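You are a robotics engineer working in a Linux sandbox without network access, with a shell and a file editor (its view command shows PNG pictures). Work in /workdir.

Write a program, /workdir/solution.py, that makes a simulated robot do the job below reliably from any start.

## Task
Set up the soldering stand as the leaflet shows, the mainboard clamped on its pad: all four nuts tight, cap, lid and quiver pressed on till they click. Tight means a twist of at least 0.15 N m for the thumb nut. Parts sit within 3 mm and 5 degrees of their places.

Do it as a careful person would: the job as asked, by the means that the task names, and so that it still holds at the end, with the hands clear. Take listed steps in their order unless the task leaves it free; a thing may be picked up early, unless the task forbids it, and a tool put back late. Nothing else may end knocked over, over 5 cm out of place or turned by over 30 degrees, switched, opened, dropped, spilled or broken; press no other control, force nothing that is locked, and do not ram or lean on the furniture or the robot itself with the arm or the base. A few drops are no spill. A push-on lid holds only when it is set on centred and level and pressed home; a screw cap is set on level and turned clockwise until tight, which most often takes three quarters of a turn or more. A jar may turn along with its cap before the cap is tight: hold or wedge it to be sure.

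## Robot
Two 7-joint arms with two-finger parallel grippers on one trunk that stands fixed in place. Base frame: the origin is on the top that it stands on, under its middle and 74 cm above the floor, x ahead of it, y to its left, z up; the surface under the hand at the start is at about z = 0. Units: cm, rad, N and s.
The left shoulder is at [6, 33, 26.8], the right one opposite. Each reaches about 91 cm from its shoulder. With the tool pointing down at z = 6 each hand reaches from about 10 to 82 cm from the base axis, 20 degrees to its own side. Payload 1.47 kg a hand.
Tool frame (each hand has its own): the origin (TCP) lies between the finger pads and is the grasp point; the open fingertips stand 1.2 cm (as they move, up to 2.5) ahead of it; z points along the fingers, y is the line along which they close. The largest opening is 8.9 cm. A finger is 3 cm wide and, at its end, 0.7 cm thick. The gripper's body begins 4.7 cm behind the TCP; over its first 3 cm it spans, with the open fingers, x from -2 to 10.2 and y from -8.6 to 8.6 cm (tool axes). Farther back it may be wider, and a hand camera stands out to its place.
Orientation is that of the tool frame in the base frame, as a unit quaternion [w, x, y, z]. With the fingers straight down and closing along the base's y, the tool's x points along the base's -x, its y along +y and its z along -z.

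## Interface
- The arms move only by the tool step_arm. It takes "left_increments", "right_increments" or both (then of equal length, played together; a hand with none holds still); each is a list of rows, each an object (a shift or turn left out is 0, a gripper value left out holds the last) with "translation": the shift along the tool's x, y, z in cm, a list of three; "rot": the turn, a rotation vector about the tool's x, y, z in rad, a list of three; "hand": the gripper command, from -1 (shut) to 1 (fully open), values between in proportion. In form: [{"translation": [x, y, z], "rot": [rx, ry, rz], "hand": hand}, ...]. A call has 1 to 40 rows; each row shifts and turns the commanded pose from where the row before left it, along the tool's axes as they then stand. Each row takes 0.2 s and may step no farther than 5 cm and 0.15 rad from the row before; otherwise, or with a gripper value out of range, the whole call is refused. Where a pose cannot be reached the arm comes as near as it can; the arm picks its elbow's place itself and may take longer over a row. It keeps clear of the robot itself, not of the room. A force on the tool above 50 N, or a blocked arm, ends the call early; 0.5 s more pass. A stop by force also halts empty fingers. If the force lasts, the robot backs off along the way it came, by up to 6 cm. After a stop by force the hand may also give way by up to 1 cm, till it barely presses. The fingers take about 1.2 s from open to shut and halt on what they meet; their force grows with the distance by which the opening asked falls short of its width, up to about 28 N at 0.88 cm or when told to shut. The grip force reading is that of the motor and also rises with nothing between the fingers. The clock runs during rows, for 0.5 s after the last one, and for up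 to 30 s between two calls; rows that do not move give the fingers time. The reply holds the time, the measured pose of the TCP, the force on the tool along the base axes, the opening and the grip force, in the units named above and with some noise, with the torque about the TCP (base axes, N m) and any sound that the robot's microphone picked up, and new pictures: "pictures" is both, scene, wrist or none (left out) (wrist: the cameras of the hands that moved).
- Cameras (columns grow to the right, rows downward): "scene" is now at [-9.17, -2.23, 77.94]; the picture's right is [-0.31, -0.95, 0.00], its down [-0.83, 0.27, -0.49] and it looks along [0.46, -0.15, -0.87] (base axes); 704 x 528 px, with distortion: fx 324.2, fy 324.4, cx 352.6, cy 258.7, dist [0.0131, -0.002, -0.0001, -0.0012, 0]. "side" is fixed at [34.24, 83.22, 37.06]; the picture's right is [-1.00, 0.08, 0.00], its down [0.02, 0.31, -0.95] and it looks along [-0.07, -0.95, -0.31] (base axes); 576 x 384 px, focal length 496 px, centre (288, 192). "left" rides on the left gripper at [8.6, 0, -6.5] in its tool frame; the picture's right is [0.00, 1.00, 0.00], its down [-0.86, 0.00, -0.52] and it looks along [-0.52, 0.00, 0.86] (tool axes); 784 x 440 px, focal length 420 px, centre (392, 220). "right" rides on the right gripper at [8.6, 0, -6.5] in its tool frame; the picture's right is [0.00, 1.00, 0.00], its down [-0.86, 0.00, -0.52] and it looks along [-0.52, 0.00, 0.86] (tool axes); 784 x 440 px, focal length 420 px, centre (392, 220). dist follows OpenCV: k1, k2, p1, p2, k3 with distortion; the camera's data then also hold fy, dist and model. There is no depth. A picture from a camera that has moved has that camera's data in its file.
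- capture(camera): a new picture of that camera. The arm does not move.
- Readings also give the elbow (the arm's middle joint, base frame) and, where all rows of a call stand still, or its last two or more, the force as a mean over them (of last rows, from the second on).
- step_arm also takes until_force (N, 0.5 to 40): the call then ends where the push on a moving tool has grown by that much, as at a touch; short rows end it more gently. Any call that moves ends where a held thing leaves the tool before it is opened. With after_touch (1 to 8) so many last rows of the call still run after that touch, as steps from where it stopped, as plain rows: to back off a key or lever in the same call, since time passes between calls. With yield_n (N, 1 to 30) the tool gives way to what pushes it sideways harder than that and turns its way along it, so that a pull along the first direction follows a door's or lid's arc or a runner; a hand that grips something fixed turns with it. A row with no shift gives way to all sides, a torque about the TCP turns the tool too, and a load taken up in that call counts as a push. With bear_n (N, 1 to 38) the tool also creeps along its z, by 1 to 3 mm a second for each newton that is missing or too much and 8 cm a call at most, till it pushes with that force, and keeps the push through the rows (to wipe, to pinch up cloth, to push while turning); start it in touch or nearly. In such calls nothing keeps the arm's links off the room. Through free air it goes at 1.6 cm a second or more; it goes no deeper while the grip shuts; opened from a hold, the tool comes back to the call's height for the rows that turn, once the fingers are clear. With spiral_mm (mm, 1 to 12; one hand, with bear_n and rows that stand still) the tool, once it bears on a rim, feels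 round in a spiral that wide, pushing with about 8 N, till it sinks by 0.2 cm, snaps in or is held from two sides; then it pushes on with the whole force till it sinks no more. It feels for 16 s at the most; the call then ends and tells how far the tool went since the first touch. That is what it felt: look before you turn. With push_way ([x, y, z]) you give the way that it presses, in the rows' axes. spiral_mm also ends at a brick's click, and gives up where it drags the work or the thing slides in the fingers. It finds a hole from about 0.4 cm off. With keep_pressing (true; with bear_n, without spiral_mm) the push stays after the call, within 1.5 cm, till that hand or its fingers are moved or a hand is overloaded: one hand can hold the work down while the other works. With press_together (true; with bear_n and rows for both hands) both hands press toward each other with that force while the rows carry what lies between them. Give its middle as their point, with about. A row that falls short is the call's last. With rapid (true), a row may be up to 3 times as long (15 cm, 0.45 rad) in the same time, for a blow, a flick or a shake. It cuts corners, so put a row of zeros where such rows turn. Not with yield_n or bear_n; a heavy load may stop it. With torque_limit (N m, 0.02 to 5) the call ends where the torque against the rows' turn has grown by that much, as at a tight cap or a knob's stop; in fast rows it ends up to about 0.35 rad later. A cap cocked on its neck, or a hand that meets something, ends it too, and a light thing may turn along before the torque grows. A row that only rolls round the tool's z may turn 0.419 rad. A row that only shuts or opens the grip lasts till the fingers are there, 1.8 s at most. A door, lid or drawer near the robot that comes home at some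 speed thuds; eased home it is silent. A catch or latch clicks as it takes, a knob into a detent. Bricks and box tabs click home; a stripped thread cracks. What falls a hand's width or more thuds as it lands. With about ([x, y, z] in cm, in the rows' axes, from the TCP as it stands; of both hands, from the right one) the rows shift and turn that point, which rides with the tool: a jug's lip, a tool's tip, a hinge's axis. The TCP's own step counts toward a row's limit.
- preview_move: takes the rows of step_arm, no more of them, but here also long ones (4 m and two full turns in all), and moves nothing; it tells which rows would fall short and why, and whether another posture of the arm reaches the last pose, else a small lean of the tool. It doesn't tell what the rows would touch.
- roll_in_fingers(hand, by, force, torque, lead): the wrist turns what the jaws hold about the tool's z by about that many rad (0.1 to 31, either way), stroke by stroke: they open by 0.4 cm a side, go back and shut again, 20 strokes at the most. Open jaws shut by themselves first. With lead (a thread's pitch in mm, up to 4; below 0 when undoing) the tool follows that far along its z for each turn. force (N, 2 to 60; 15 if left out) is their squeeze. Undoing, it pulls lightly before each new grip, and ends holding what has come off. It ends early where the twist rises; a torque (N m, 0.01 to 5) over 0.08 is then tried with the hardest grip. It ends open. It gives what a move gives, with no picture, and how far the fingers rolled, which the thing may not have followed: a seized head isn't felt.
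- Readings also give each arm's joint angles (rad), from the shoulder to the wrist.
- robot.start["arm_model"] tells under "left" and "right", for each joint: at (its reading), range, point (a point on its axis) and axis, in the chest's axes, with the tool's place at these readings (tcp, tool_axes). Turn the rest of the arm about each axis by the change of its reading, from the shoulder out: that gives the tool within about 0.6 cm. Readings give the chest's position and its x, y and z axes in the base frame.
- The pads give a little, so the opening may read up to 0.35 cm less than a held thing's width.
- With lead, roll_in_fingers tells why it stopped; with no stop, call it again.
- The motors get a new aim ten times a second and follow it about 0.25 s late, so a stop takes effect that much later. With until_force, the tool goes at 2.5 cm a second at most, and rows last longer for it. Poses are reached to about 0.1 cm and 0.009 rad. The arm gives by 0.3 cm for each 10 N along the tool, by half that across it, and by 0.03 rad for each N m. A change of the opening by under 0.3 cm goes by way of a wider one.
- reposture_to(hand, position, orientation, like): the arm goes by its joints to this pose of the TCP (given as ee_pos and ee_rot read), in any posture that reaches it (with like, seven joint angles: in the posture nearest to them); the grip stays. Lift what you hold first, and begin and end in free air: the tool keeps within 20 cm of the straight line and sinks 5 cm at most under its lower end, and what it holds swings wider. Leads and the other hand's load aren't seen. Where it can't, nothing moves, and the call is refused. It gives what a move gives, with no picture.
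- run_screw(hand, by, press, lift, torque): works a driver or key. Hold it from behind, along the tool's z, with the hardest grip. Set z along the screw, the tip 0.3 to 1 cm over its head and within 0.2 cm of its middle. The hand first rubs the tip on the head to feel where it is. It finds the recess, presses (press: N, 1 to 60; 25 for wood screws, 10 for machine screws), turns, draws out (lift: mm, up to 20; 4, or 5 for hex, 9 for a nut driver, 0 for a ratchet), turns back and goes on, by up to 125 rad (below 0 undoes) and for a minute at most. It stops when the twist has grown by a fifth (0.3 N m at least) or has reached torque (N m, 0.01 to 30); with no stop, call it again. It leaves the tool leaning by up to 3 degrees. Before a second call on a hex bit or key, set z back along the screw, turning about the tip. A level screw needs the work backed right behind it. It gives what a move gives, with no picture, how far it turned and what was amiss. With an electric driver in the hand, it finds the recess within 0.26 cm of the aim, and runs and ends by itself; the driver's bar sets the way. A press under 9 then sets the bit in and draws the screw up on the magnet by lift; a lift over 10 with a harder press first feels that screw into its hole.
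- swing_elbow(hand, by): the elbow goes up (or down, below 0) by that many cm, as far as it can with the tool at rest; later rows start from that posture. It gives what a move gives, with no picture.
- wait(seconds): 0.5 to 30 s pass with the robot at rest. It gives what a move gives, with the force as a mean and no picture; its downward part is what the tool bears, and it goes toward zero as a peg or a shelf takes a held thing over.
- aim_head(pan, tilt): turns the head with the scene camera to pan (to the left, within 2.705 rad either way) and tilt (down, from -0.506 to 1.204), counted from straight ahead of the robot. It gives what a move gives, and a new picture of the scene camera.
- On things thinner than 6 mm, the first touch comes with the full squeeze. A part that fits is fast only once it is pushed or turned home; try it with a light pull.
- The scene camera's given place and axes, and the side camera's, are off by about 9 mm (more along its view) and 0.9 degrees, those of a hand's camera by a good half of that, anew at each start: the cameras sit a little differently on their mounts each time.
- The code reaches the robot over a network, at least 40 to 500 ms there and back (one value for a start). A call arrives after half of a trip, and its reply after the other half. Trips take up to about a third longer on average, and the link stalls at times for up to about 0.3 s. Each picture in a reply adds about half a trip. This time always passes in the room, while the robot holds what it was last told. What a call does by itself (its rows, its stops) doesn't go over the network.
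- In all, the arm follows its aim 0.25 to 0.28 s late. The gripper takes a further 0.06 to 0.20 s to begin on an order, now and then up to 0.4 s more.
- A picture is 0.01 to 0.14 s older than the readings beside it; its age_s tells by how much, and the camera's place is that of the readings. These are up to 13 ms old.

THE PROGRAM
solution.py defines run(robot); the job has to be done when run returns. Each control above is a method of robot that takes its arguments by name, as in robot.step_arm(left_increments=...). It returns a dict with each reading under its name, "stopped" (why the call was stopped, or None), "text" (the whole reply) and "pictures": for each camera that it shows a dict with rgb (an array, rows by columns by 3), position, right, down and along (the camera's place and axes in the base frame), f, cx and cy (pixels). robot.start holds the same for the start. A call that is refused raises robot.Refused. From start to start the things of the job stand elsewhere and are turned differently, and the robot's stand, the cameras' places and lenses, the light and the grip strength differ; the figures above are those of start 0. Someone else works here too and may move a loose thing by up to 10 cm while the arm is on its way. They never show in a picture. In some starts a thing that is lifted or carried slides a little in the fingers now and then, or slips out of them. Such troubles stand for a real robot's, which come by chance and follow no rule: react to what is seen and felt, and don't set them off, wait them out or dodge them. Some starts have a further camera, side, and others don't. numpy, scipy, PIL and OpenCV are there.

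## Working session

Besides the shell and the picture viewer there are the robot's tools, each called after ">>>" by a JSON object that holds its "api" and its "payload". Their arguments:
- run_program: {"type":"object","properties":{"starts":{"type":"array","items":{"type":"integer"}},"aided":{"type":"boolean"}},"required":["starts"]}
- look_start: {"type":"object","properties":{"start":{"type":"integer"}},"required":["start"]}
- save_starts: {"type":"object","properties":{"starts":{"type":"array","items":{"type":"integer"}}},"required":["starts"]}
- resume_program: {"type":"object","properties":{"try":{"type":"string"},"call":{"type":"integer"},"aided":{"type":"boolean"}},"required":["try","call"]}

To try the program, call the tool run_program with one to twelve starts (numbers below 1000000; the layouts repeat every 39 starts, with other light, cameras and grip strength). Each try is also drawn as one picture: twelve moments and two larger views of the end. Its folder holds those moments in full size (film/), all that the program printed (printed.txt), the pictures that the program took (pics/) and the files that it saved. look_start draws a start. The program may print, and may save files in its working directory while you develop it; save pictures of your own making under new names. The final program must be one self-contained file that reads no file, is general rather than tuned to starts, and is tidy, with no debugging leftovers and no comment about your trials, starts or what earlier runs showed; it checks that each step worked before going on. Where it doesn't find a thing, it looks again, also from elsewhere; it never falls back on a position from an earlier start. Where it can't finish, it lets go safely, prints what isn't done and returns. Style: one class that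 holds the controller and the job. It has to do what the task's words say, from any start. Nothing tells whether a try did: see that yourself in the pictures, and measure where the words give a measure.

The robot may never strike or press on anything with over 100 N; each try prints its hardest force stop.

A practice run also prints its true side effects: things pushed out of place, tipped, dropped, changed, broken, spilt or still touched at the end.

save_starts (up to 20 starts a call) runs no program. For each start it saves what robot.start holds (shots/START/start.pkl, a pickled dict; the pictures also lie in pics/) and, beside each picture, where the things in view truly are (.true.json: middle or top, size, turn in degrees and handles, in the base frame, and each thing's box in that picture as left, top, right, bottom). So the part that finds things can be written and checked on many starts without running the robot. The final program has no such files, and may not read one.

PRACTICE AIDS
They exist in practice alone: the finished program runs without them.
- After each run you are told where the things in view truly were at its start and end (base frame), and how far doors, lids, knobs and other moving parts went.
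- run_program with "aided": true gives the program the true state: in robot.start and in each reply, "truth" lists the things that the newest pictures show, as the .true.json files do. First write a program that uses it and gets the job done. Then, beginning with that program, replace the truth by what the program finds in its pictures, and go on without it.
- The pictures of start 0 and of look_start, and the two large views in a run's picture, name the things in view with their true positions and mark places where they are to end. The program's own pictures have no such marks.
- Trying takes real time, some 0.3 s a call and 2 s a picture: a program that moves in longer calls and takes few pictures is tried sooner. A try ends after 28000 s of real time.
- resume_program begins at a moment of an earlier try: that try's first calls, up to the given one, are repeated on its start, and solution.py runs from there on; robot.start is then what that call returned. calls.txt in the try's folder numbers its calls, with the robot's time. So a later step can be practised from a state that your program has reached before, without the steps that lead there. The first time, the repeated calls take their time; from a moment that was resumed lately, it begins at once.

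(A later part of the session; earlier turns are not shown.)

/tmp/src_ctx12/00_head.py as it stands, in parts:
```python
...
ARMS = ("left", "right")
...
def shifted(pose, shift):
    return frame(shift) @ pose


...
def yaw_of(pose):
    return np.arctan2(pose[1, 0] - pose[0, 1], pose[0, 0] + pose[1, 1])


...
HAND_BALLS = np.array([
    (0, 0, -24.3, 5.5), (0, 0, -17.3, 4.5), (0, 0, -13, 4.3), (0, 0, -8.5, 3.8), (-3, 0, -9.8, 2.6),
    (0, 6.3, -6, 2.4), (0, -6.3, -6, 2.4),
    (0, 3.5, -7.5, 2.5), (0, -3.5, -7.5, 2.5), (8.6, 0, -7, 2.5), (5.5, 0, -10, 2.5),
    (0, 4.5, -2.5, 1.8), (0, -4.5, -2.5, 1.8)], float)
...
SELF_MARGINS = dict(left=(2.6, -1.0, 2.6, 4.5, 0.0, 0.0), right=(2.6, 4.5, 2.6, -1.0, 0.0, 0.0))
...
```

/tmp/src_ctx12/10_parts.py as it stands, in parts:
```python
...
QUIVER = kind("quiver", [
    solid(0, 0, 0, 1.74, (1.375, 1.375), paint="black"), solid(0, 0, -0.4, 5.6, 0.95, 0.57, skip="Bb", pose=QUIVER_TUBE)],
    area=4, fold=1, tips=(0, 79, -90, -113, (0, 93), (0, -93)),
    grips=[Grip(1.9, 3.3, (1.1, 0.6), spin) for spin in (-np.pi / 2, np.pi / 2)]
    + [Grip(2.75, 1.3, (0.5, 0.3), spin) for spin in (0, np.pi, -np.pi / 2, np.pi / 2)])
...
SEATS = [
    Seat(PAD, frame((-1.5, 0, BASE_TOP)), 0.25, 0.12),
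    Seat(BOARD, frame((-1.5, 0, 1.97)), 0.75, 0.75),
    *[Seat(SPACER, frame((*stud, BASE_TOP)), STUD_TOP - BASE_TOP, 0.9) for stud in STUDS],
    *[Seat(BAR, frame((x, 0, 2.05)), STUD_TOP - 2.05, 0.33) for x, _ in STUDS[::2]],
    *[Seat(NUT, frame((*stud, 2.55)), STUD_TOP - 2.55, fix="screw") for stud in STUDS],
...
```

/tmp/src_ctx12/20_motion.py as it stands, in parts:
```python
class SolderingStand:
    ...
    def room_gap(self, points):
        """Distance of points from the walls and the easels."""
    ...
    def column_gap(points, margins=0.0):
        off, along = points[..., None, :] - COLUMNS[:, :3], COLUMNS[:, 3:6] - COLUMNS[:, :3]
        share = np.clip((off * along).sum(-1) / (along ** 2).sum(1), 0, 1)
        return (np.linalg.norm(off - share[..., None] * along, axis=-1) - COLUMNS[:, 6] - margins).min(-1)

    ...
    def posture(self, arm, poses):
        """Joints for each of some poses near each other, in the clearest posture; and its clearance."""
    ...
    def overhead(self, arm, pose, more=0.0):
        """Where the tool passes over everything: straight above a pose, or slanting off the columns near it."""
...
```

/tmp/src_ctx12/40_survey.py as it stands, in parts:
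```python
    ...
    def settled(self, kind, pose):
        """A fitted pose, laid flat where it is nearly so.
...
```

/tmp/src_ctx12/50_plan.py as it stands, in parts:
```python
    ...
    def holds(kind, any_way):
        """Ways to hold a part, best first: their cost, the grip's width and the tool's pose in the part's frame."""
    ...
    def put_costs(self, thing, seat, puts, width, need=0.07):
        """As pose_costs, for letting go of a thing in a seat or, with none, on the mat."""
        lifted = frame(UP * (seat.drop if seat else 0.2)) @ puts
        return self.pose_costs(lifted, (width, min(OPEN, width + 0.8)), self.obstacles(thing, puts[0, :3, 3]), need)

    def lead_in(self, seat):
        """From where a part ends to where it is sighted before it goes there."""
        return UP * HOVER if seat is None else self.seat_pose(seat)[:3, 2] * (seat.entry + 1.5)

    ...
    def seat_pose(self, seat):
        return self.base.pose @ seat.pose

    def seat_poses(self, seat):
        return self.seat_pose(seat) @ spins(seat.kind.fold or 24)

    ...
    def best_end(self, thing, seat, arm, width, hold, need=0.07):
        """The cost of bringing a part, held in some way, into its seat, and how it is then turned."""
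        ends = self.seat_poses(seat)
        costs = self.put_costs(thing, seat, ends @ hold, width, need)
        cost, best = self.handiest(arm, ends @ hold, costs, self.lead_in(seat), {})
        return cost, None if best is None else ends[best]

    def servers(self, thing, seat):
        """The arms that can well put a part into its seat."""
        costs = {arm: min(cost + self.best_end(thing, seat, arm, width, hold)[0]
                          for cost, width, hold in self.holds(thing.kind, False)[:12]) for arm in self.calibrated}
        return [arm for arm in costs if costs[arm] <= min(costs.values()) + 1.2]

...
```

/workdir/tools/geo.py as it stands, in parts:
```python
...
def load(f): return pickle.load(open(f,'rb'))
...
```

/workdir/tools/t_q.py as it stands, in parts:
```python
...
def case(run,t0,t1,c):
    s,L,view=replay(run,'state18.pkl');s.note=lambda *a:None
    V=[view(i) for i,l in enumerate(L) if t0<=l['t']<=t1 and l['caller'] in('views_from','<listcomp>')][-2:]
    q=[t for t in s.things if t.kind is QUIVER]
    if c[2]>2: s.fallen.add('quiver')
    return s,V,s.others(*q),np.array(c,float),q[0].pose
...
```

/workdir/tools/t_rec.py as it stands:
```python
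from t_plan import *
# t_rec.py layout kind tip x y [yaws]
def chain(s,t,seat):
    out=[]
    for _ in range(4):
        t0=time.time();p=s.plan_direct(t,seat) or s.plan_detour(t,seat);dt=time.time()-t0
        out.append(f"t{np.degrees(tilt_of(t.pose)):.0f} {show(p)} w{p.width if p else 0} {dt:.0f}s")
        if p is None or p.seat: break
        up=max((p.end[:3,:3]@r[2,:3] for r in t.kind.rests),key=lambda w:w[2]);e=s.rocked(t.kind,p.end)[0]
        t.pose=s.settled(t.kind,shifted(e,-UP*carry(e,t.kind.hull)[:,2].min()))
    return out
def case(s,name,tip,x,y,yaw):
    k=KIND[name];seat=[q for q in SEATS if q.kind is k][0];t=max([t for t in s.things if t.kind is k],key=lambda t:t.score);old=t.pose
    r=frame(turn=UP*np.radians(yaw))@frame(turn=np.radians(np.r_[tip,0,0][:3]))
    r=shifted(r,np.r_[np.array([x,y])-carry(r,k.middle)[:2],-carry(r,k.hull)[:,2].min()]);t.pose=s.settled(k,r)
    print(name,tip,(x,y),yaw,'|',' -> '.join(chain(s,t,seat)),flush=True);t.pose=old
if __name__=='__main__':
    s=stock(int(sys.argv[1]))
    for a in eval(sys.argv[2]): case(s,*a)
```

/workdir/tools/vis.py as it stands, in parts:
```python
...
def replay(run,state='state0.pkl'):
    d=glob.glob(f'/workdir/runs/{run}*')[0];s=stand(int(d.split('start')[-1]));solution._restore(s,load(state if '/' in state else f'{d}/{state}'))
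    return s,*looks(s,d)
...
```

```bash
cd /workdir/tools; cat > /tmp/q.py <<'EOF'
from t_rec import *
s,L,view=replay('024_start179','state18.pkl');s.note=lambda *a:None;seat=SEATS[18];s.shunned=[]
t=[t for t in s.things if t.kind is seat.kind][0];t.pose=s.settled(t.kind,t.pose)
print(s.seat_pose(seat)[:3,3],np.degrees(yaw_of(s.base.pose)),QUIVER.fold,QUIVER.grips)
for cost,width,hold in s.holds(QUIVER,False):
    puts=s.seat_poses(seat)@hold
    c=s.put_costs(t,seat,puts,width)
    out=[]
    for arm in ARMS:
        balls = HAND_BALLS[:, :3] @ puts[:, :3, :3].transpose(0, 2, 1) + puts[:, None, :3, 3]
        gaps = (np.minimum(s.column_gap(balls, SELF_MARGINS[arm]), s.room_gap(balls)) - HAND_BALLS[:, 3]).min(1)
        h=shifted(puts[0],s.lead_in(seat))
        out.append((round(gaps[0],1),[round(s.posture(arm,p)[1],1) for p in ([puts[0]],[h,puts[0]],[s.overhead(arm,h),h,puts[0]])]))
    print(round(cost,2),round(width,2),hold[:3,3].round(1),'x',puts[0,:3,0].round(1),'z',puts[0,:3,2].round(1),c.round(1),out)
print(HAND_BALLS)
EOF
cp /tmp/q.py t_tmp.py; python3 t_tmp.py 2>&1 | sed 's/np.float64//g' | cut -c1-220; grep -n "^QUIVER = " -A9 ../src/10_parts.py; grep -n "def overhead" -A18 ../src/20_motion.py
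```

```text
[12.99 -4.03  1.07] 177.63444731869507 1 [Grip(width=1.9, height=3.3, reaches=(1.1, 0.6), spin=-1.5707963267948966, leans=(0, 10, -10, 20, -20, 30), offsets=(0.0, 0.7, -0.7)), Grip(width=1.9, height=3.3, reaches=(1.1, 0.
0.0 1.9 [-0.   0.   4.7] x [-0. -1.  0.] z [ 0. -0. -1.] [0.] [((-0.9), [0.0, 0.0, 0.0]), ((-0.9), [0.0, 0.0, 0.0])]
0.15 1.9 [ 0.  -0.2  4.7] x [-0.  -1.   0.2] z [-0.  -0.2 -1. ] [0.3] [((-1.4), [0.0, 0.0, 0.0]), ((-1.4), [0.0, 0.0, 0.0])]
0.15 1.9 [-0.  -0.   4.7] x [ 0.  1. -0.] z [ 0. -0. -1.] [0.] [((-0.9), [0.0, 0.0, 0.0]), ((-0.9), [0.0, 0.0, 0.0])]
0.28 1.9 [ 0.  -0.7  4.7] x [-0. -1.  0.] z [ 0. -0. -1.] [0.] [((-1.1), [0.0, 0.0, 0.0]), ((-1.1), [0.0, 0.0, 0.0])]
0.28 1.9 [-0.   0.7  4.7] x [-0. -1.  0.] z [ 0. -0. -1.] [0.] [((-0.6), [0.0, 0.0, 0.0]), ((-0.6), [0.0, 0.0, 0.0])]
0.3 1.9 [-0.   0.2  4.7] x [-0.  -1.  -0.2] z [ 0.   0.2 -1. ] [0.3] [((-0.3), [0.0, 0.0, 0.0]), ((-0.3), [0.0, 0.0, 0.0])]
0.3 1.9 [0.  0.2 4.7] x [0.  1.  0.2] z [ 0.   0.2 -1. ] [0.3] [((-0.3), [0.0, 0.0, 0.0]), ((-0.3), [0.0, 0.0, 0.0])]
0.43 1.9 [ 0.  -0.9  4.6] x [-0.  -1.   0.2] z [-0.  -0.2 -1. ] [0.3] [((-1.6), [0.0, 0.0, 0.0]), ((-1.6), [0.0, 0.0, 0.0])]
0.43 1.9 [-0.   0.4  4.8] x [-0.  -1.   0.2] z [-0.  -0.2 -1. ] [0.3] [((-1.1), [0.0, 0.0, 0.0]), ((-1.1), [0.0, 0.0, 0.0])]
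0.43 1.9 [0.  0.7 4.7] x [ 0.  1. -0.] z [ 0. -0. -1.] [0.] [((-0.6), [0.0, 0.0, 0.0]), ((-0.6), [0.0, 0.0, 0.0])]
0.43 1.9 [-0.  -0.7  4.7] x [ 0.  1. -0.] z [ 0. -0. -1.] [0.] [((-1.1), [0.0, 0.0, 0.0]), ((-1.1), [0.0, 0.0, 0.0])]
0.45 1.9 [ 0.  -0.5  4.6] x [-0.  -0.9  0.3] z [-0.  -0.3 -0.9] [0.5] [((-1.7), [0.0, 0.0, 0.0]), ((-1.7), [0.0, 0.0, 0.0])]
0.45 1.9 [-0.  -0.2  4.7] x [ 0.   1.  -0.2] z [-0.  -0.2 -1. ] [0.3] [((-1.4), [0.0, 0.0, 0.0]), ((-1.4), [0.0, 0.0, 0.0])]
0.58 1.9 [ 0.  -0.4  4.8] x [-0.  -1.  -0.2] z [ 0.   0.2 -1. ] [0.3] [((-0.6), [0.0, 0.0, 0.0]), ((-0.6), [0.0, 0.0, 0.0])]
0.58 1.9 [-0.   0.9  4.6] x [-0.  -1.  -0.2] z [ 0.   0.2 -1. ] [0.3] [((0.0), [(0.0), (0.0), (0.0)]), ((0.0), [(0.0), (0.0), (0.0)])]
0.58 1.9 [0.  0.9 4.6] x [0.  1.  0.2] z [ 0.   0.2 -1. ] [0.3] [((0.0), [(0.0), (0.0), (0.0)]), ((0.0), [(0.0), (0.0), (0.0)])]
0.58 1.9 [-0.  -0.4  4.8] x [0.  1.  0.2] z [ 0.   0.2 -1. ] [0.3] [((-0.6), [0.0, 0.0, 0.0]), ((-0.6), [0.0, 0.0, 0.0])]
0.6 1.9 [-0.   0.5  4.6] x [-0.  -0.9 -0.3] z [ 0.   0.3 -0.9] [0.5] [((0.3), [(0.3), (0.3), (0.3)]), ((0.3), [(0.3), (0.3), 0.0])]
0.6 1.9 [0.  0.5 4.6] x [0.  0.9 0.3] z [ 0.   0.3 -0.9] [0.5] [((0.3), [(0.3), (0.3), (0.3)]), ((0.3), [(0.3), (0.3), 0.0])]
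0.6 2.75 [-0.   0.   3.3] x [-0. -1.  0.] z [ 0. -0. -1.] [inf] [((-1.4), [0.0, 0.0, 0.0]), ((-1.4), [0.0, 0.0, 0.0])]
0.73 1.9 [-0.   0.2  4.9] x [-0.  -0.9  0.3] z [-0.  -0.3 -0.9] [0.5] [((-1.5), [0.0, 0.0, 0.0]), ((-1.5), [0.0, 0.0, 0.0])]
0.73 1.9 [0.  0.4 4.8] x [ 0.   1.  -0.2] z [-0.  -0.2 -1. ] [0.3] [((-1.1), [0.0, 0.0, 0.0]), ((-1.1), [0.0, 0.0, 0.0])]
0.73 1.9 [-0.  -0.9  4.6] x [ 0.   1.  -0.2] z [-0.  -0.2 -1. ] [0.3] [((-1.6), [0.0, 0.0, 0.0]), ((-1.6), [0.0, 0.0, 0.0])]
0.75 1.9 [-0.  -0.5  4.6] x [ 0.   0.9 -0.3] z [-0.  -0.3 -0.9] [0.5] [((-1.7), [0.0, 0.0, 0.0]), ((-1.7), [0.0, 0.0, 0.0])]
0.75 2.75 [ 0.  -0.3  3.3] x [-0.  -1.   0.2] z [-0.  -0.2 -1. ] [inf] [((-1.9), [0.0, 0.0, 0.0]), ((-1.9), [0.0, 0.0, 0.0])]
0.75 2.75 [-0.  -0.   3.3] x [ 0.  1. -0.] z [ 0. -0. -1.] [inf] [((-1.4), [0.0, 0.0, 0.0]), ((-1.4), [0.0, 0.0, 0.0])]
0.88 1.9 [ 0.  -0.2  4.9] x [-0.  -0.9 -0.3] z [ 0.   0.3 -0.9] [0.5] [((-0.0), [0.0, 0.0, 0.0]), ((-0.0), [0.0, 0.0, 0.0])]
0.88 1.9 [-0.  -0.2  4.9] x [0.  0.9 0.3] z [ 0.   0.3 -0.9] [0.5] [((-0.0), [0.0, 0.0, 0.0]), ((-0.0), [0.0, 0.0, 0.0])]
0.88 2.75 [ 0.  -0.7  3.3] x [-0. -1.  0.] z [ 0. -0. -1.] [inf] [((-1.7), [0.0, 0.0, 0.0]), ((-1.7), [0.0, 0.0, 0.0])]
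0.88 2.75 [-0.   0.7  3.3] x [-0. -1.  0.] z [ 0. -0. -1.] [inf] [((-1.1), [0.0, 0.0, 0.0]), ((-1.1), [0.0, 0.0, 0.0])]
0.9 2.75 [-0.   0.3  3.3] x [-0.  -1.  -0.2] z [ 0.   0.2 -1. ] [inf] [((-0.7), [0.0, 0.0, 0.0]), ((-0.7), [0.0, 0.0, 0.0])]
0.9 2.75 [0.  0.3 3.3] x [0.  1.  0.2] z [ 0.   0.2 -1. ] [inf] [((-0.7), [0.0, 0.0, 0.0]), ((-0.7), [0.0, 0.0, 0.0])]
1.03 1.9 [0.  0.2 4.9] x [ 0.   0.9 -0.3] z [-0.  -0.3 -0.9] [0.5] [((-1.5), [0.0, 0.0, 0.0]), ((-1.5), [0.0, 0.0, 0.0])]
1.03 2.75 [ 0.  -1.   3.1] x [-0.  -1.   0.2] z [-0.  -0.2 -1. ] [inf] [((-2.1), [0.0, 0.0, 0.0]), ((-2.1), [0.0, 0.0, 0.0])]
1.03 2.75 [-0.   0.3  3.4] x [-0.  -1.   0.2] z [-0.  -0.2 -1. ] [inf] [((-1.7), [0.0, 0.0, 0.0]), ((-1.7), [0.0, 0.0, 0.0])]
1.03 1.9 [ 0.  -0.1  4.9] x [-0.  -0.9  0.5] z [-0.  -0.5 -0.9] [0.8] [((-1.9), [0.0, 0.0, 0.0]), ((-1.9), [0.0, 0.0, 0.0])]
1.03 2.75 [0.  0.7 3.3] x [ 0.  1. -0.] z [ 0. -0. -1.] [inf] [((-1.1), [0.0, 0.0, 0.0]), ((-1.1), [0.0, 0.0, 0.0])]
1.03 2.75 [-0.  -0.7  3.3] x [ 0.  1. -0.] z [ 0. -0. -1.] [inf] [((-1.7), [0.0, 0.0, 0.0]), ((-1.7), [0.0, 0.0, 0.0])]
1.05 2.75 [ 0.  -0.7  3.2] x [-0.  -0.9  0.3] z [-0.  -0.3 -0.9] [inf] [((-2.3), [0.0, 0.0, 0.0]), ((-2.3), [0.0, 0.0, 0.0])]
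1.05 2.75 [-0.  -0.3  3.3] x [ 0.   1.  -0.2] z [-0.  -0.2 -1. ] [inf] [((-1.9), [0.0, 0.0, 0.0]), ((-1.9), [0.0, 0.0, 0.0])]
1.18 1.9 [0.  0.1 4.9] x [0.  0.9 0.5] z [ 0.   0.5 -0.9] [0.8] [((0.4), [(0.4), (0.4), (0.4)]), ((0.6), [(0.6), 0.0, 0.0])]
1.18 2.75 [ 0.  -0.3  3.4] x [-0.  -1.  -0.2] z [ 0.   0.2 -1. ] [inf] [((-1.1), [0.0, 0.0, 0.0]), ((-1.1), [0.0, 0.0, 0.0])]
1.18 2.75 [-0.   1.   3.1] x [-0.  -1.  -0.2] z [ 0.   0.2 -1. ] [inf] [((-0.3), [0.0, 0.0, 0.0]), ((-0.3), [0.0, 0.0, 0.0])]
1.18 2.75 [0.  1.  3.1] x [0.  1.  0.2] z [ 0.   0.2 -1. ] [inf] [((-0.3), [0.0, 0.0, 0.0]), ((-0.3), [0.0, 0.0, 0.0])]
1.18 2.75 [-0.  -0.3  3.4] x [0.  1.  0.2] z [ 0.   0.2 -1. ] [inf] [((-1.1), [0.0, 0.0, 0.0]), ((-1.1), [0.0, 0.0, 0.0])]
1.2 2.75 [-0.   0.7  3.2] x [-0.  -0.9 -0.3] z [ 0.   0.3 -0.9] [inf] [((0.0), [(0.0), (0.0), (0.0)]), ((0.0), [(0.0), (0.0), 0.0])]
1.2 2.75 [0.  0.7 3.2] x [0.  0.9 0.3] z [ 0.   0.3 -0.9] [inf] [((0.0), [(0.0), (0.0), (0.0)]), ((0.0), [(0.0), (0.0), 0.0])]
1.33 2.75 [ 0.  -1.3  2.9] x [-0.  -0.9  0.3] z [-0.  -0.3 -0.9] [inf] [((-2.4), [0.0, 0.0, 0.0]), ((-2.4), [0.0, 0.0, 0.0])]
1.33 2.75 [ 0.  -0.   3.4] x [-0.  -0.9  0.3] z [-0.  -0.3 -0.9] [inf] [((-2.1), [0.0, 0.0, 0.0]), ((-2.1), [0.0, 0.0, 0.0])]
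1.33 2.75 [1.6 0.  2.7] x [ 0.9 -0.   0.5] z [ 0.5 -0.  -0.9] [inf] [((-4.8), [0.0, 0.0, 0.0]), ((-4.8), [0.0, 0.0, 0.0])]
1.33 2.75 [0.  0.3 3.4] x [ 0.   1.  -0.2] z [-0.  -0.2 -1. ] [inf] [((-1.7), [0.0, 0.0, 0.0]), ((-1.7), [0.0, 0.0, 0.0])]
1.33 2.75 [-0.  -1.   3.1] x [ 0.   1.  -0.2] z [-0.  -0.2 -1. ] [inf] [((-2.1), [0.0, 0.0, 0.0]), ((-2.1), [0.0, 0.0, 0.0])]
1.35 2.75 [ 0. -1.  3.] x [-0.  -0.9  0.5] z [-0.  -0.5 -0.9] [inf] [((-2.4), [0.0, 0.0, 0.0]), ((-2.4), [0.0, 0.0, 0.0])]
1.35 2.75 [-0.  -0.7  3.2] x [ 0.   0.9 -0.3] z [-0.  -0.3 -0.9] [inf] [((-2.3), [0.0, 0.0, 0.0]), ((-2.3), [0.0, 0.0, 0.0])]
1.48 2.75 [-1.6  0.   2.7] x [-0.9  0.   0.5] z [-0.5  0.  -0.9] [inf] [((3.4), [(3.4), (3.4), (3.4)]), ((3.4), [(3.4), (3.4), (3.4)])]
1.48 2.75 [-0.   0.   3.4] x [-0.  -0.9 -0.3] z [ 0.   0.3 -0.9] [inf] [((-0.3), [0.0, 0.0, 0.0]), ((-0.3), [0.0, 0.0, 0.0])]
1.48 2.75 [-0.   1.3  2.9] x [-0.  -0.9 -0.3] z [ 0.   0.3 -0.9] [inf] [((0.4), [(0.4), (0.4), (0.4)]), ((0.4), [(0.4), (0.4), 0.0])]
1.48 2.75 [0.  1.3 2.9] x [0.  0.9 0.3] z [ 0.   0.3 -0.9] [inf] [((0.4), [(0.4), (0.4), (0.4)]), ((0.4), [(0.4), (0.4), 0.0])]
1.48 2.75 [0.  0.  3.4] x [0.  0.9 0.3] z [ 0.   0.3 -0.9] [inf] [((-0.3), [0.0, 0.0, 0.0]), ((-0.3), [0.0, 0.0, 0.0])]
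1.5 2.75 [-0.   0.   3.5] x [-0. -1.  0.] z [ 0. -0. -1.] [inf] [((-1.3), [0.0, 0.0, 0.0]), ((-1.3), [0.0, 0.0, 0.0])]
1.5 2.75 [0. 1. 3.] x [0.  0.9 0.5] z [ 0.   0.5 -0.9] [inf] [((-0.4), [0.0, 0.0, 0.0]), ((0.8), [(0.8), 0.0, 0.0])]
1.63 2.75 [ 0.  -1.6  2.7] x [-0.  -0.9  0.5] z [-0.  -0.5 -0.9] [inf] [((-2.4), [0.0, 0.0, 0.0]), ((-2.4), [0.0, 0.0, 0.0])]
1.63 2.75 [ 0.  -0.4  3.4] x [-0.  -0.9  0.5] z [-0.  -0.5 -0.9] [inf] [((-2.4), [0.0, 0.0, 0.0]), ((-2.4), [0.0, 0.0, 0.0])]
1.63 2.75 [-0.  -0.   3.4] x [ 0.   0.9 -0.3] z [-0.  -0.3 -0.9] [inf] [((-2.1), [0.0, 0.0, 0.0]), ((-2.1), [0.0, 0.0, 0.0])]
1.63 2.75 [-0.  -1.3  2.9] x [ 0.   0.9 -0.3] z [-0.  -0.3 -0.9] [inf] [((-2.4), [0.0, 0.0, 0.0]), ((-2.4), [0.0, 0.0, 0.0])]
1.65 2.75 [ 0.  -0.4  3.5] x [-0.  -1.   0.2] z [-0.  -0.2 -1. ] [inf] [((-1.9), [0.0, 0.0, 0.0]), ((-1.9), [0.0, 0.0, 0.0])]
1.65 2.75 [-0.  -0.   3.5] x [ 0.  1. -0.] z [ 0. -0. -1.] [inf] [((-1.3), [0.0, 0.0, 0.0]), ((-1.3), [0.0, 0.0, 0.0])]
1.78 2.75 [ 0.  -0.7  3.5] x [-0. -1.  0.] z [ 0. -0. -1.] [inf] [((-1.6), [0.0, 0.0, 0.0]), ((-1.6), [0.0, 0.0, 0.0])]
1.78 2.75 [-0.   0.7  3.5] x [-0. -1.  0.] z [ 0. -0. -1.] [inf] [((-1.0), [0.0, 0.0, 0.0]), ((-1.0), [0.0, 0.0, 0.0])]
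1.78 2.75 [0.  1.6 2.7] x [0.  0.9 0.5] z [ 0.   0.5 -0.9] [inf] [((-1.0), [0.0, 0.0, 0.0]), ((1.2), [(1.2), (1.2), 0.0])]
1.78 2.75 [0.  0.4 3.4] x [0.  0.9 0.5] z [ 0.   0.5 -0.9] [inf] [((0.2), [(0.2), (0.2), (0.2)]), ((0.4), [(0.4), (0.4), 0.0])]
1.8 2.75 [0.  0.4 3.5] x [0.  1.  0.2] z [ 0.   0.2 -1. ] [inf] [((-0.7), [0.0, 0.0, 0.0]), ((-0.7), [0.0, 0.0, 0.0])]
1.8 2.75 [-0.   0.4  3.5] x [-0.  -1.  -0.2] z [ 0.   0.2 -1. ] [inf] [((-0.7), [0.0, 0.0, 0.0]), ((-0.7), [0.0, 0.0, 0.0])]
1.93 2.75 [ 0.  -1.1  3.3] x [-0.  -1.   0.2] z [-0.  -0.2 -1. ] [inf] [((-2.1), [0.0, 0.0, 0.0]), ((-2.1), [0.0, 0.0, 0.0])]
1.93 2.75 [-0.   0.3  3.6] x [-0.  -1.   0.2] z [-0.  -0.2 -1. ] [inf] [((-1.6), [0.0, 0.0, 0.0]), ((-1.6), [0.0, 0.0, 0.0])]
1.93 2.75 [0.  0.7 3.5] x [ 0.  1. -0.] z [ 0. -0. -1.] [inf] [((-1.0), [0.0, 0.0, 0.0]), ((-1.0), [0.0, 0.0, 0.0])]
1.93 2.75 [-0.  -0.7  3.5] x [ 0.  1. -0.] z [ 0. -0. -1.] [inf] [((-1.6), [0.0, 0.0, 0.0]), ((-1.6), [0.0, 0.0, 0.0])]
1.95 2.75 [ 0.  -0.7  3.4] x [-0.  -0.9  0.3] z [-0.  -0.3 -0.9] [inf] [((-2.2), [0.0, 0.0, 0.0]), ((-2.2), [0.0, 0.0, 0.0])]
1.95 2.75 [-0.  -0.4  3.5] x [ 0.   1.  -0.2] z [-0.  -0.2 -1. ] [inf] [((-1.9), [0.0, 0.0, 0.0]), ((-1.9), [0.0, 0.0, 0.0])]
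2.08 2.75 [ 0.  -0.3  3.6] x [-0.  -1.  -0.2] z [ 0.   0.2 -1. ] [inf] [((-1.0), [0.0, 0.0, 0.0]), ((-1.0), [0.0, 0.0, 0.0])]
2.08 2.75 [-0.   1.1  3.3] x [-0.  -1.  -0.2] z [ 0.   0.2 -1. ] [inf] [((-0.3), [0.0, 0.0, 0.0]), ((-0.3), [0.0, 0.0, 0.0])]
2.08 2.75 [0.  1.1 3.3] x [0.  1.  0.2] z [ 0.   0.2 -1. ] [inf] [((-0.3), [0.0, 0.0, 0.0]), ((-0.3), [0.0, 0.0, 0.0])]
2.08 2.75 [-0.  -0.3  3.6] x [0.  1.  0.2] z [ 0.   0.2 -1. ] [inf] [((-1.0), [0.0, 0.0, 0.0]), ((-1.0), [0.0, 0.0, 0.0])]
2.1 2.75 [0.  0.7 3.4] x [0.  0.9 0.3] z [ 0.   0.3 -0.9] [inf] [((0.1), [(0.1), (0.1), (0.1)]), ((0.1), [(0.1), (0.1), 0.0])]
2.1 2.75 [-0.   0.7  3.4] x [-0.  -0.9 -0.3] z [ 0.   0.3 -0.9] [inf] [((0.1), [(0.1), (0.1), (0.1)]), ((0.1), [(0.1), (0.1), 0.0])]
2.23 2.75 [ 0.  -1.4  3.1] x [-0.  -0.9  0.3] z [-0.  -0.3 -0.9] [inf] [((-2.3), [0.0, 0.0, 0.0]), ((-2.3), [0.0, 0.0, 0.0])]
2.23 2.75 [ 0.  -0.1  3.6] x [-0.  -0.9  0.3] z [-0.  -0.3 -0.9] [inf] [((-2.1), [0.0, 0.0, 0.0]), ((-2.1), [0.0, 0.0, 0.0])]
2.23 2.75 [1.7 0.  2.8] x [ 0.9 -0.   0.5] z [ 0.5 -0.  -0.9] [inf] [((-4.9), [0.0, 0.0, 0.0]), ((-4.9), [0.0, 0.0, 0.0])]
2.23 2.75 [0.  0.3 3.6] x [ 0.   1.  -0.2] z [-0.  -0.2 -1. ] [inf] [((-1.6), [0.0, 0.0, 0.0]), ((-1.6), [0.0, 0.0, 0.0])]
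2.23 2.75 [-0.  -1.1  3.3] x [ 0.   1.  -0.2] z [-0.  -0.2 -1. ] [inf] [((-2.1), [0.0, 0.0, 0.0]), ((-2.1), [0.0, 0.0, 0.0])]
2.25 2.75 [ 0.  -1.1  3.2] x [-0.  -0.9  0.5] z [-0.  -0.5 -0.9] [inf] [((-2.4), [0.0, 0.0, 0.0]), ((-2.4), [0.0, 0.0, 0.0])]
2.25 2.75 [-0.  -0.7  3.4] x [ 0.   0.9 -0.3] z [-0.  -0.3 -0.9] [inf] [((-2.2), [0.0, 0.0, 0.0]), ((-2.2), [0.0, 0.0, 0.0])]
2.25 1.9 [-0.   0.   5.2] x [-0. -1.  0.] z [ 0. -0. -1.] [0.] [((-0.6), [0.0, 0.0, 0.0]), ((-0.6), [0.0, 0.0, 0.0])]
2.38 2.75 [-1.7  0.   2.8] x [-0.9  0.   0.5] z [-0.5  0.  -0.9] [inf] [((3.5), [(3.5), (3.5), (3.5)]), ((3.5), [(3.5), (3.5), (3.5)])]
2.38 2.75 [-0.   0.1  3.6] x [-0.  -0.9 -0.3] z [ 0.   0.3 -0.9] [inf] [((-0.3), [0.0, 0.0, 0.0]), ((-0.3), [0.0, 0.0, 0.0])]
2.38 2.75 [-0.   1.4  3.1] x [-0.  -0.9 -0.3] z [ 0.   0.3 -0.9] [inf] [((0.5), [(0.5), (0.5), (0.5)]), ((0.5), [(0.5), (0.5), 0.0])]
2.38 2.75 [0.  1.4 3.1] x [0.  0.9 0.3] z [ 0.   0.3 -0.9] [inf] [((0.5), [(0.5), (0.5), (0.5)]), ((0.5), [(0.5), (0.5), 0.0])]
2.38 2.75 [0.  0.1 3.6] x [0.  0.9 0.3] z [ 0.   0.3 -0.9] [inf] [((-0.3), [0.0, 0.0, 0.0]), ((-0.3), [0.0, 0.0, 0.0])]
2.4 2.75 [0.  1.1 3.2] x [0.  0.9 0.5] z [ 0.   0.5 -0.9] [inf] [((-0.5), [0.0, 0.0, 0.0]), ((0.9), [(0.9), 0.0, 0.0])]
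2.4 1.9 [ 0.  -0.3  5.2] x [-0.  -1.   0.2] z [-0.  -0.2 -1. ] [0.3] [((-1.1), [0.0, 0.0, 0.0]), ((-1.1), [0.0, 0.0, 0.0])]
2.4 1.9 [-0.  -0.   5.2] x [ 0.  1. -0.] z [ 0. -0. -1.] [0.] [((-0.6), [0.0, 0.0, 0.0]), ((-0.6), [0.0, 0.0, 0.0])]
2.53 2.75 [ 0.  -1.7  2.8] x [-0.  -0.9  0.5] z [-0.  -0.5 -0.9] [inf] [((-2.4), [0.0, 0.0, 0.0]), ((-2.4), [0.0, 0.0, 0.0])]
2.53 2.75 [ 0.  -0.5  3.5] x [-0.  -0.9  0.5] z [-0.  -0.5 -0.9] [1.4] [((-2.3), [0.0, 0.0, 0.0]), ((-2.3), [0.0, 0.0, 0.0])]
2.53 2.75 [-0.  -0.1  3.6] x [ 0.   0.9 -0.3] z [-0.  -0.3 -0.9] [inf] [((-2.1), [0.0, 0.0, 0.0]), ((-2.1), [0.0, 0.0, 0.0])]
2.53 2.75 [-0.  -1.4  3.1] x [ 0.   0.9 -0.3] z [-0.  -0.3 -0.9] [inf] [((-2.3), [0.0, 0.0, 0.0]), ((-2.3), [0.0, 0.0, 0.0])]
2.53 1.9 [ 0.  -0.7  5.2] x [-0. -1.  0.] z [ 0. -0. -1.] [0.] [((-0.9), [0.0, 0.0, 0.0]), ((-0.9), [0.0, 0.0, 0.0])]
2.53 1.9 [-0.   0.7  5.2] x [-0. -1.  0.] z [ 0. -0. -1.] [0.] [((-0.3), [0.0, 0.0, 0.0]), ((-0.3), [0.0, 0.0, 0.0])]
2.55 1.9 [-0.   0.3  5.2] x [-0.  -1.  -0.2] z [ 0.   0.2 -1. ] [0.3] [((-0.0), [0.0, 0.0, 0.0]), ((-0.0), [0.0, 0.0, 0.0])]
2.55 1.9 [0.  0.3 5.2] x [0.  1.  0.2] z [ 0.   0.2 -1. ] [0.3] [((-0.0), [0.0, 0.0, 0.0]), ((-0.0), [0.0, 0.0, 0.0])]
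2.68 2.75 [0.  1.7 2.8] x [0.  0.9 0.5] z [ 0.   0.5 -0.9] [inf] [((-1.1), [0.0, 0.0, 0.0]), ((1.3), [(1.3), (1.3), 0.0])]
2.68 2.75 [0.  0.5 3.5] x [0.  0.9 0.5] z [ 0.   0.5 -0.9] [inf] [((0.1), [(0.1), (0.1), (0.1)]), ((0.5), [(0.5), (0.2), 0.0])]
2.68 1.9 [ 0.  -1.   5.1] x [-0.  -1.   0.2] z [-0.  -0.2 -1. ] [0.3] [((-1.3), [0.0, 0.0, 0.0]), ((-1.3), [0.0, 0.0, 0.0])]
2.68 1.9 [-0.   0.4  5.3] x [-0.  -1.   0.2] z [-0.  -0.2 -1. ] [0.3] [((-0.9), [0.0, 0.0, 0.0]), ((-0.9), [0.0, 0.0, 0.0])]
2.68 1.9 [0.  0.7 5.2] x [ 0.  1. -0.] z [ 0. -0. -1.] [0.] [((-0.3), [0.0, 0.0, 0.0]), ((-0.3), [0.0, 0.0, 0.0])]
2.68 1.9 [-0.  -0.7  5.2] x [ 0.  1. -0.] z [ 0. -0. -1.] [0.] [((-0.9), [0.0, 0.0, 0.0]), ((-0.9), [0.0, 0.0, 0.0])]
2.7 1.9 [ 0.  -0.7  5.1] x [-0.  -0.9  0.3] z [-0.  -0.3 -0.9] [0.5] [((-1.6), [0.0, 0.0, 0.0]), ((-1.6), [0.0, 0.0, 0.0])]
2.7 1.9 [-0.  -0.3  5.2] x [ 0.   1.  -0.2] z [-0.  -0.2 -1. ] [0.3] [((-1.1), [0.0, 0.0, 0.0]), ((-1.1), [0.0, 0.0, 0.0])]
2.83 1.9 [ 0.  -0.4  5.3] x [-0.  -1.  -0.2] z [ 0.   0.2 -1. ] [0.3] [((-0.3), [0.0, 0.0, 0.0]), ((-0.3), [0.0, 0.0, 0.0])]
2.83 1.9 [-0.   1.   5.1] x [-0.  -1.  -0.2] z [ 0.   0.2 -1. ] [0.3] [((0.3), [(0.3), (0.3), (0.3)]), ((0.3), [(0.3), (0.3), (0.3)])]
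2.83 1.9 [0.  1.  5.1] x [0.  1.  0.2] z [ 0.   0.2 -1. ] [0.3] [((0.3), [(0.3), (0.3), (0.3)]), ((0.3), [(0.3), (0.3), (0.3)])]
2.83 1.9 [-0.  -0.4  5.3] x [0.  1.  0.2] z [ 0.   0.2 -1. ] [0.3] [((-0.3), [0.0, 0.0, 0.0]), ((-0.3), [0.0, 0.0, 0.0])]
2.85 1.9 [-0.   0.7  5.1] x [-0.  -0.9 -0.3] z [ 0.   0.3 -0.9] [0.5] [((0.6), [(0.6), (0.6), (0.6)]), ((0.6), [(0.6), (0.6), 0.0])]
2.85 1.9 [0.  0.7 5.1] x [0.  0.9 0.3] z [ 0.   0.3 -0.9] [0.5] [((0.6), [(0.6), (0.6), (0.6)]), ((0.6), [(0.6), (0.6), 0.0])]
2.98 1.9 [0.  0.4 5.3] x [ 0.   1.  -0.2] z [-0.  -0.2 -1. ] [0.3] [((-0.9), [0.0, 0.0, 0.0]), ((-0.9), [0.0, 0.0, 0.0])]
2.98 1.9 [-0.  -1.   5.1] x [ 0.   1.  -0.2] z [-0.  -0.2 -1. ] [0.3] [((-1.3), [0.0, 0.0, 0.0]), ((-1.3), [0.0, 0.0, 0.0])]
2.98 1.9 [ 0.  -1.3  4.9] x [-0.  -0.9  0.3] z [-0.  -0.3 -0.9] [0.5] [((-1.7), [0.0, 0.0, 0.0]), ((-1.7), [0.0, 0.0, 0.0])]
2.98 1.9 [-0.   0.   5.3] x [-0.  -0.9  0.3] z [-0.  -0.3 -0.9] [0.5] [((-1.3), [0.0, 0.0, 0.0]), ((-1.3), [0.0, 0.0, 0.0])]
3.0 1.9 [ 0. -1.  5.] x [-0.  -0.9  0.5] z [-0.  -0.5 -0.9] [0.8] [((-1.8), [0.0, 0.0, 0.0]), ((-1.8), [0.0, 0.0, 0.0])]
3.0 1.9 [-0.  -0.7  5.1] x [ 0.   0.9 -0.3] z [-0.  -0.3 -0.9] [0.5] [((-1.6), [0.0, 0.0, 0.0]), ((-1.6), [0.0, 0.0, 0.0])]
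3.13 1.9 [0.  1.3 4.9] x [0.  0.9 0.3] z [ 0.   0.3 -0.9] [0.5] [((0.9), [(0.9), (0.9), (0.9)]), ((0.9), [(0.9), (0.9), 0.0])]
3.13 1.9 [-0.  -0.   5.3] x [0.  0.9 0.3] z [ 0.   0.3 -0.9] [0.5] [((0.3), [(0.3), (0.3), (0.3)]), ((0.3), [(0.3), (0.3), 0.0])]
3.13 1.9 [ 0.  -0.   5.3] x [-0.  -0.9 -0.3] z [ 0.   0.3 -0.9] [0.5] [((0.3), [(0.3), (0.3), (0.3)]), ((0.3), [(0.3), (0.3), 0.0])]
3.13 1.9 [-0.   1.3  4.9] x [-0.  -0.9 -0.3] z [ 0.   0.3 -0.9] [0.5] [((0.9), [(0.9), (0.9), (0.9)]), ((0.9), [(0.9), (0.9), 0.0])]
3.15 1.9 [0. 1. 5.] x [0.  0.9 0.5] z [ 0.   0.5 -0.9] [0.8] [((-0.4), [0.0, 0.0, 0.0]), ((1.2), [(1.2), 0.0, 0.0])]
3.28 1.9 [ 0.  -1.6  4.6] x [-0.  -0.9  0.5] z [-0.  -0.5 -0.9] [0.8] [((-1.9), [0.0, 0.0, 0.0]), ((-1.9), [0.0, 0.0, 0.0])]
3.28 1.9 [ 0.  -0.4  5.3] x [-0.  -0.9  0.5] z [-0.  -0.5 -0.9] [0.8] [((-1.7), [0.0, 0.0, 0.0]), ((-1.7), [0.0, 0.0, 0.0])]
3.28 1.9 [0.  0.  5.3] x [ 0.   0.9 -0.3] z [-0.  -0.3 -0.9] [0.5] [((-1.3), [0.0, 0.0, 0.0]), ((-1.3), [0.0, 0.0, 0.0])]
3.28 1.9 [-0.  -1.3  4.9] x [ 0.   0.9 -0.3] z [-0.  -0.3 -0.9] [0.5] [((-1.7), [0.0, 0.0, 0.0]), ((-1.7), [0.0, 0.0, 0.0])]
3.43 1.9 [0.  1.6 4.6] x [0.  0.9 0.5] z [ 0.   0.5 -0.9] [0.8] [((-0.9), [0.0, 0.0, 0.0]), ((1.5), [(1.5), 0.0, 0.0])]
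3.43 1.9 [0.  0.4 5.3] x [0.  0.9 0.5] z [ 0.   0.5 -0.9] [0.8] [((0.2), [(0.2), (0.2), (0.2)]), ((0.9), [(0.9), 0.0, 0.0])]
[[  0.    0.  -24.3   5.5]
 [  0.    0.  -17.3   4.5]
 [  0.    0.  -13.    4.3]
 [  0.    0.   -8.5   3.8]
 [ -3.    0.   -9.8   2.6]
 [  0.    6.3  -6.    2.4]
 [  0.   -6.3  -6.    2.4]
 [  0.    3.5  -7.5   2.5]
 [  0.   -3.5  -7.5   2.5]
 [  8.6   0.   -7.    2.5]
 [  5.5   0.  -10.    2.5]
 [  0.    4.5  -2.5   1.8]
 [  0.   -4.5  -2.5   1.8]]
272:QUIVER = kind("quiver", [
273-    solid(0, 0, 0, 1.74, (1.375, 1.375), paint="black"), solid(0, 0, -0.4, 5.6, 0.95, 0.57, skip="Bb", pose=QUIVER_TUBE)],
274-    area=4, fold=1, tips=(0, 79, -90, -113, (0, 93), (0, -93)),
275-    grips=[Grip(1.9, 3.3, (1.1, 0.6), spin) for spin in (-np.pi / 2, np.pi / 2)]
276-    + [Grip(2.75, 1.3, (0.5, 0.3), spin) for spin in (0, np.pi, -np.pi / 2, np.pi / 2)])
277-IRON = kind("iron", [
278-    solid(0, 0, 5.2, 16.6, 0.755, paint="green", skip="T"), solid(0, 0, 16.6, 17.2, 0.6, paint="green", skip="BS"),
279-    solid(0, 0, 0.9, 5.2, 0.19, skip="TB"), solid(0, 0, 0, 0.9, 0.08, skip="TBS")], area=18, tips=(90,), lies=1.35,
280-    grips=[Grip(1.5, 11.4, (0.9, 0.6, 0.3, 0.1, -0.2, -0.45), 0.0, (-35, -42, -50, -60, -75, -90, 60, 75), (0.0,))],
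281-    rack=[solid(0, 0, z - 0.5, z + 0.5, 1.4) for z in (8.05, 14.8)], play=0.7)
336:    def overhead(self, arm, pose, more=0.0):
337-        """Where the tool passes over everything: straight above a pose, or slanting off the columns near it."""
338-        ways = max(0.0, more - self.headroom(arm, pose)) * (UP + SLANTS)
339-        balls = carry(pose, HAND_BALLS[:, :3]) + ways[:, None]
340-        gaps = (self.column_gap(balls) - HAND_BALLS[:, 3]).min(1)
341-        way = ways[np.argmax(np.minimum(gaps, 8.0) - 0.2 * np.linalg.norm(ways[:, :2], axis=1))]
342-        if way[:2].any() and self.hand_gap([shifted(pose, share * way) for share in (0.2, 0.4, 0.6)], OPEN * 0.7,
343-                                           self.obstacles(near=pose[:3, 3], feet=False)).min() < 1.5:
344-            way = ways[0]
345-        return shifted(pose, way)
346-
347-    def rise(self, arm, more=0.0):
348-        if self.headroom(arm, self.pose(arm)) < more - 1.0:
349-            self.move(arm, self.overhead(arm, self.pose(arm), more))
350-
351-    def swing(self, arm, joints):
352-        """Go straight by the joints to a posture, in legs that are nearly straight for the tool."""
353-        start = self.joints(arm)
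354-        ends = [self.tool_at(arm, q)[:3, 3] for q in (start, (start + joints) / 2, joints)]
```

```bash
cd /workdir/tools; sed -n 112,124p ../src/50_plan.py; cat > t_tmp.py <<'EOF'
from t_rec import *
s,L,view=replay('024_start179','state18.pkl');s.note=lambda *a:None;seat=SEATS[18];s.shunned=[]
t=[t for t in s.things if t.kind is seat.kind][0];t.pose=s.settled(t.kind,t.pose)
print(s.servers(t,seat))
for arm in ARMS:
  r=[(round(c+s.best_end(t,seat,arm,w,h)[0],2),w,h[:3,3].round(1).tolist()) for c,w,h in s.holds(QUIVER,False)]
  print(arm,[x for x in r if np.isfinite(x[0])][:8])
EOF
python3 t_tmp.py 2>&1 | sed 's/np.float64//g' | cut -c1-420; python3 - <<'EOF'
import json,glob,numpy as np
for n in range(39):
    f=sorted(glob.glob(f'/workdir/shots/{n}/pics/*scene*.true.json'))
    t=json.load(open(f[0]));t=t if isinstance(t,list) else t.get('things',t)
    b=[x for x in t if 'stand base' in str(x)]
    if b: b=b[0];print(n,np.round(b.get('middle'))[:2].astype(int).tolist(),round([v for k,v in b.items() if 'turn' in k][0]),end=' | ')
EOF
```

```text
        ends = self.seat_poses(seat)
        costs = self.put_costs(thing, seat, ends @ hold, width, need)
        cost, best = self.handiest(arm, ends @ hold, costs, self.lead_in(seat), {})
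        return cost, None if best is None else ends[best]

    def servers(self, thing, seat):
        """The arms that can well put a part into its seat."""
        costs = {arm: min(cost + self.best_end(thing, seat, arm, width, hold)[0]
                          for cost, width, hold in self.holds(thing.kind, False)[:12]) for arm in self.calibrated}
        return [arm for arm in costs if costs[arm] <= min(costs.values()) + 1.2]

    def free_spots(self, thing, arms):
        """Bare places on the mat that some arms reach with ease, best first."""
['right', 'left']
left [((3.97), 1.9, [0.0, 0.1, 4.9]), ((4.98), 1.9, [-0.0, 0.7, 5.1]), ((5.26), 1.9, [0.0, 0.7, 5.1]), ((5.2), 1.9, [0.0, 1.3, 4.9]), ((4.93), 1.9, [-0.0, 1.3, 4.9])]
right []AttributeError: 'NoneType' object has no attribute 'rint'

The above exception was the direct cause of the following exception:

Traceback (most recent call last):
  File "<stdin>", line 6, in <module>
TypeError: loop of ufunc does not support argument 0 of type NoneType which has no callable rint method
```

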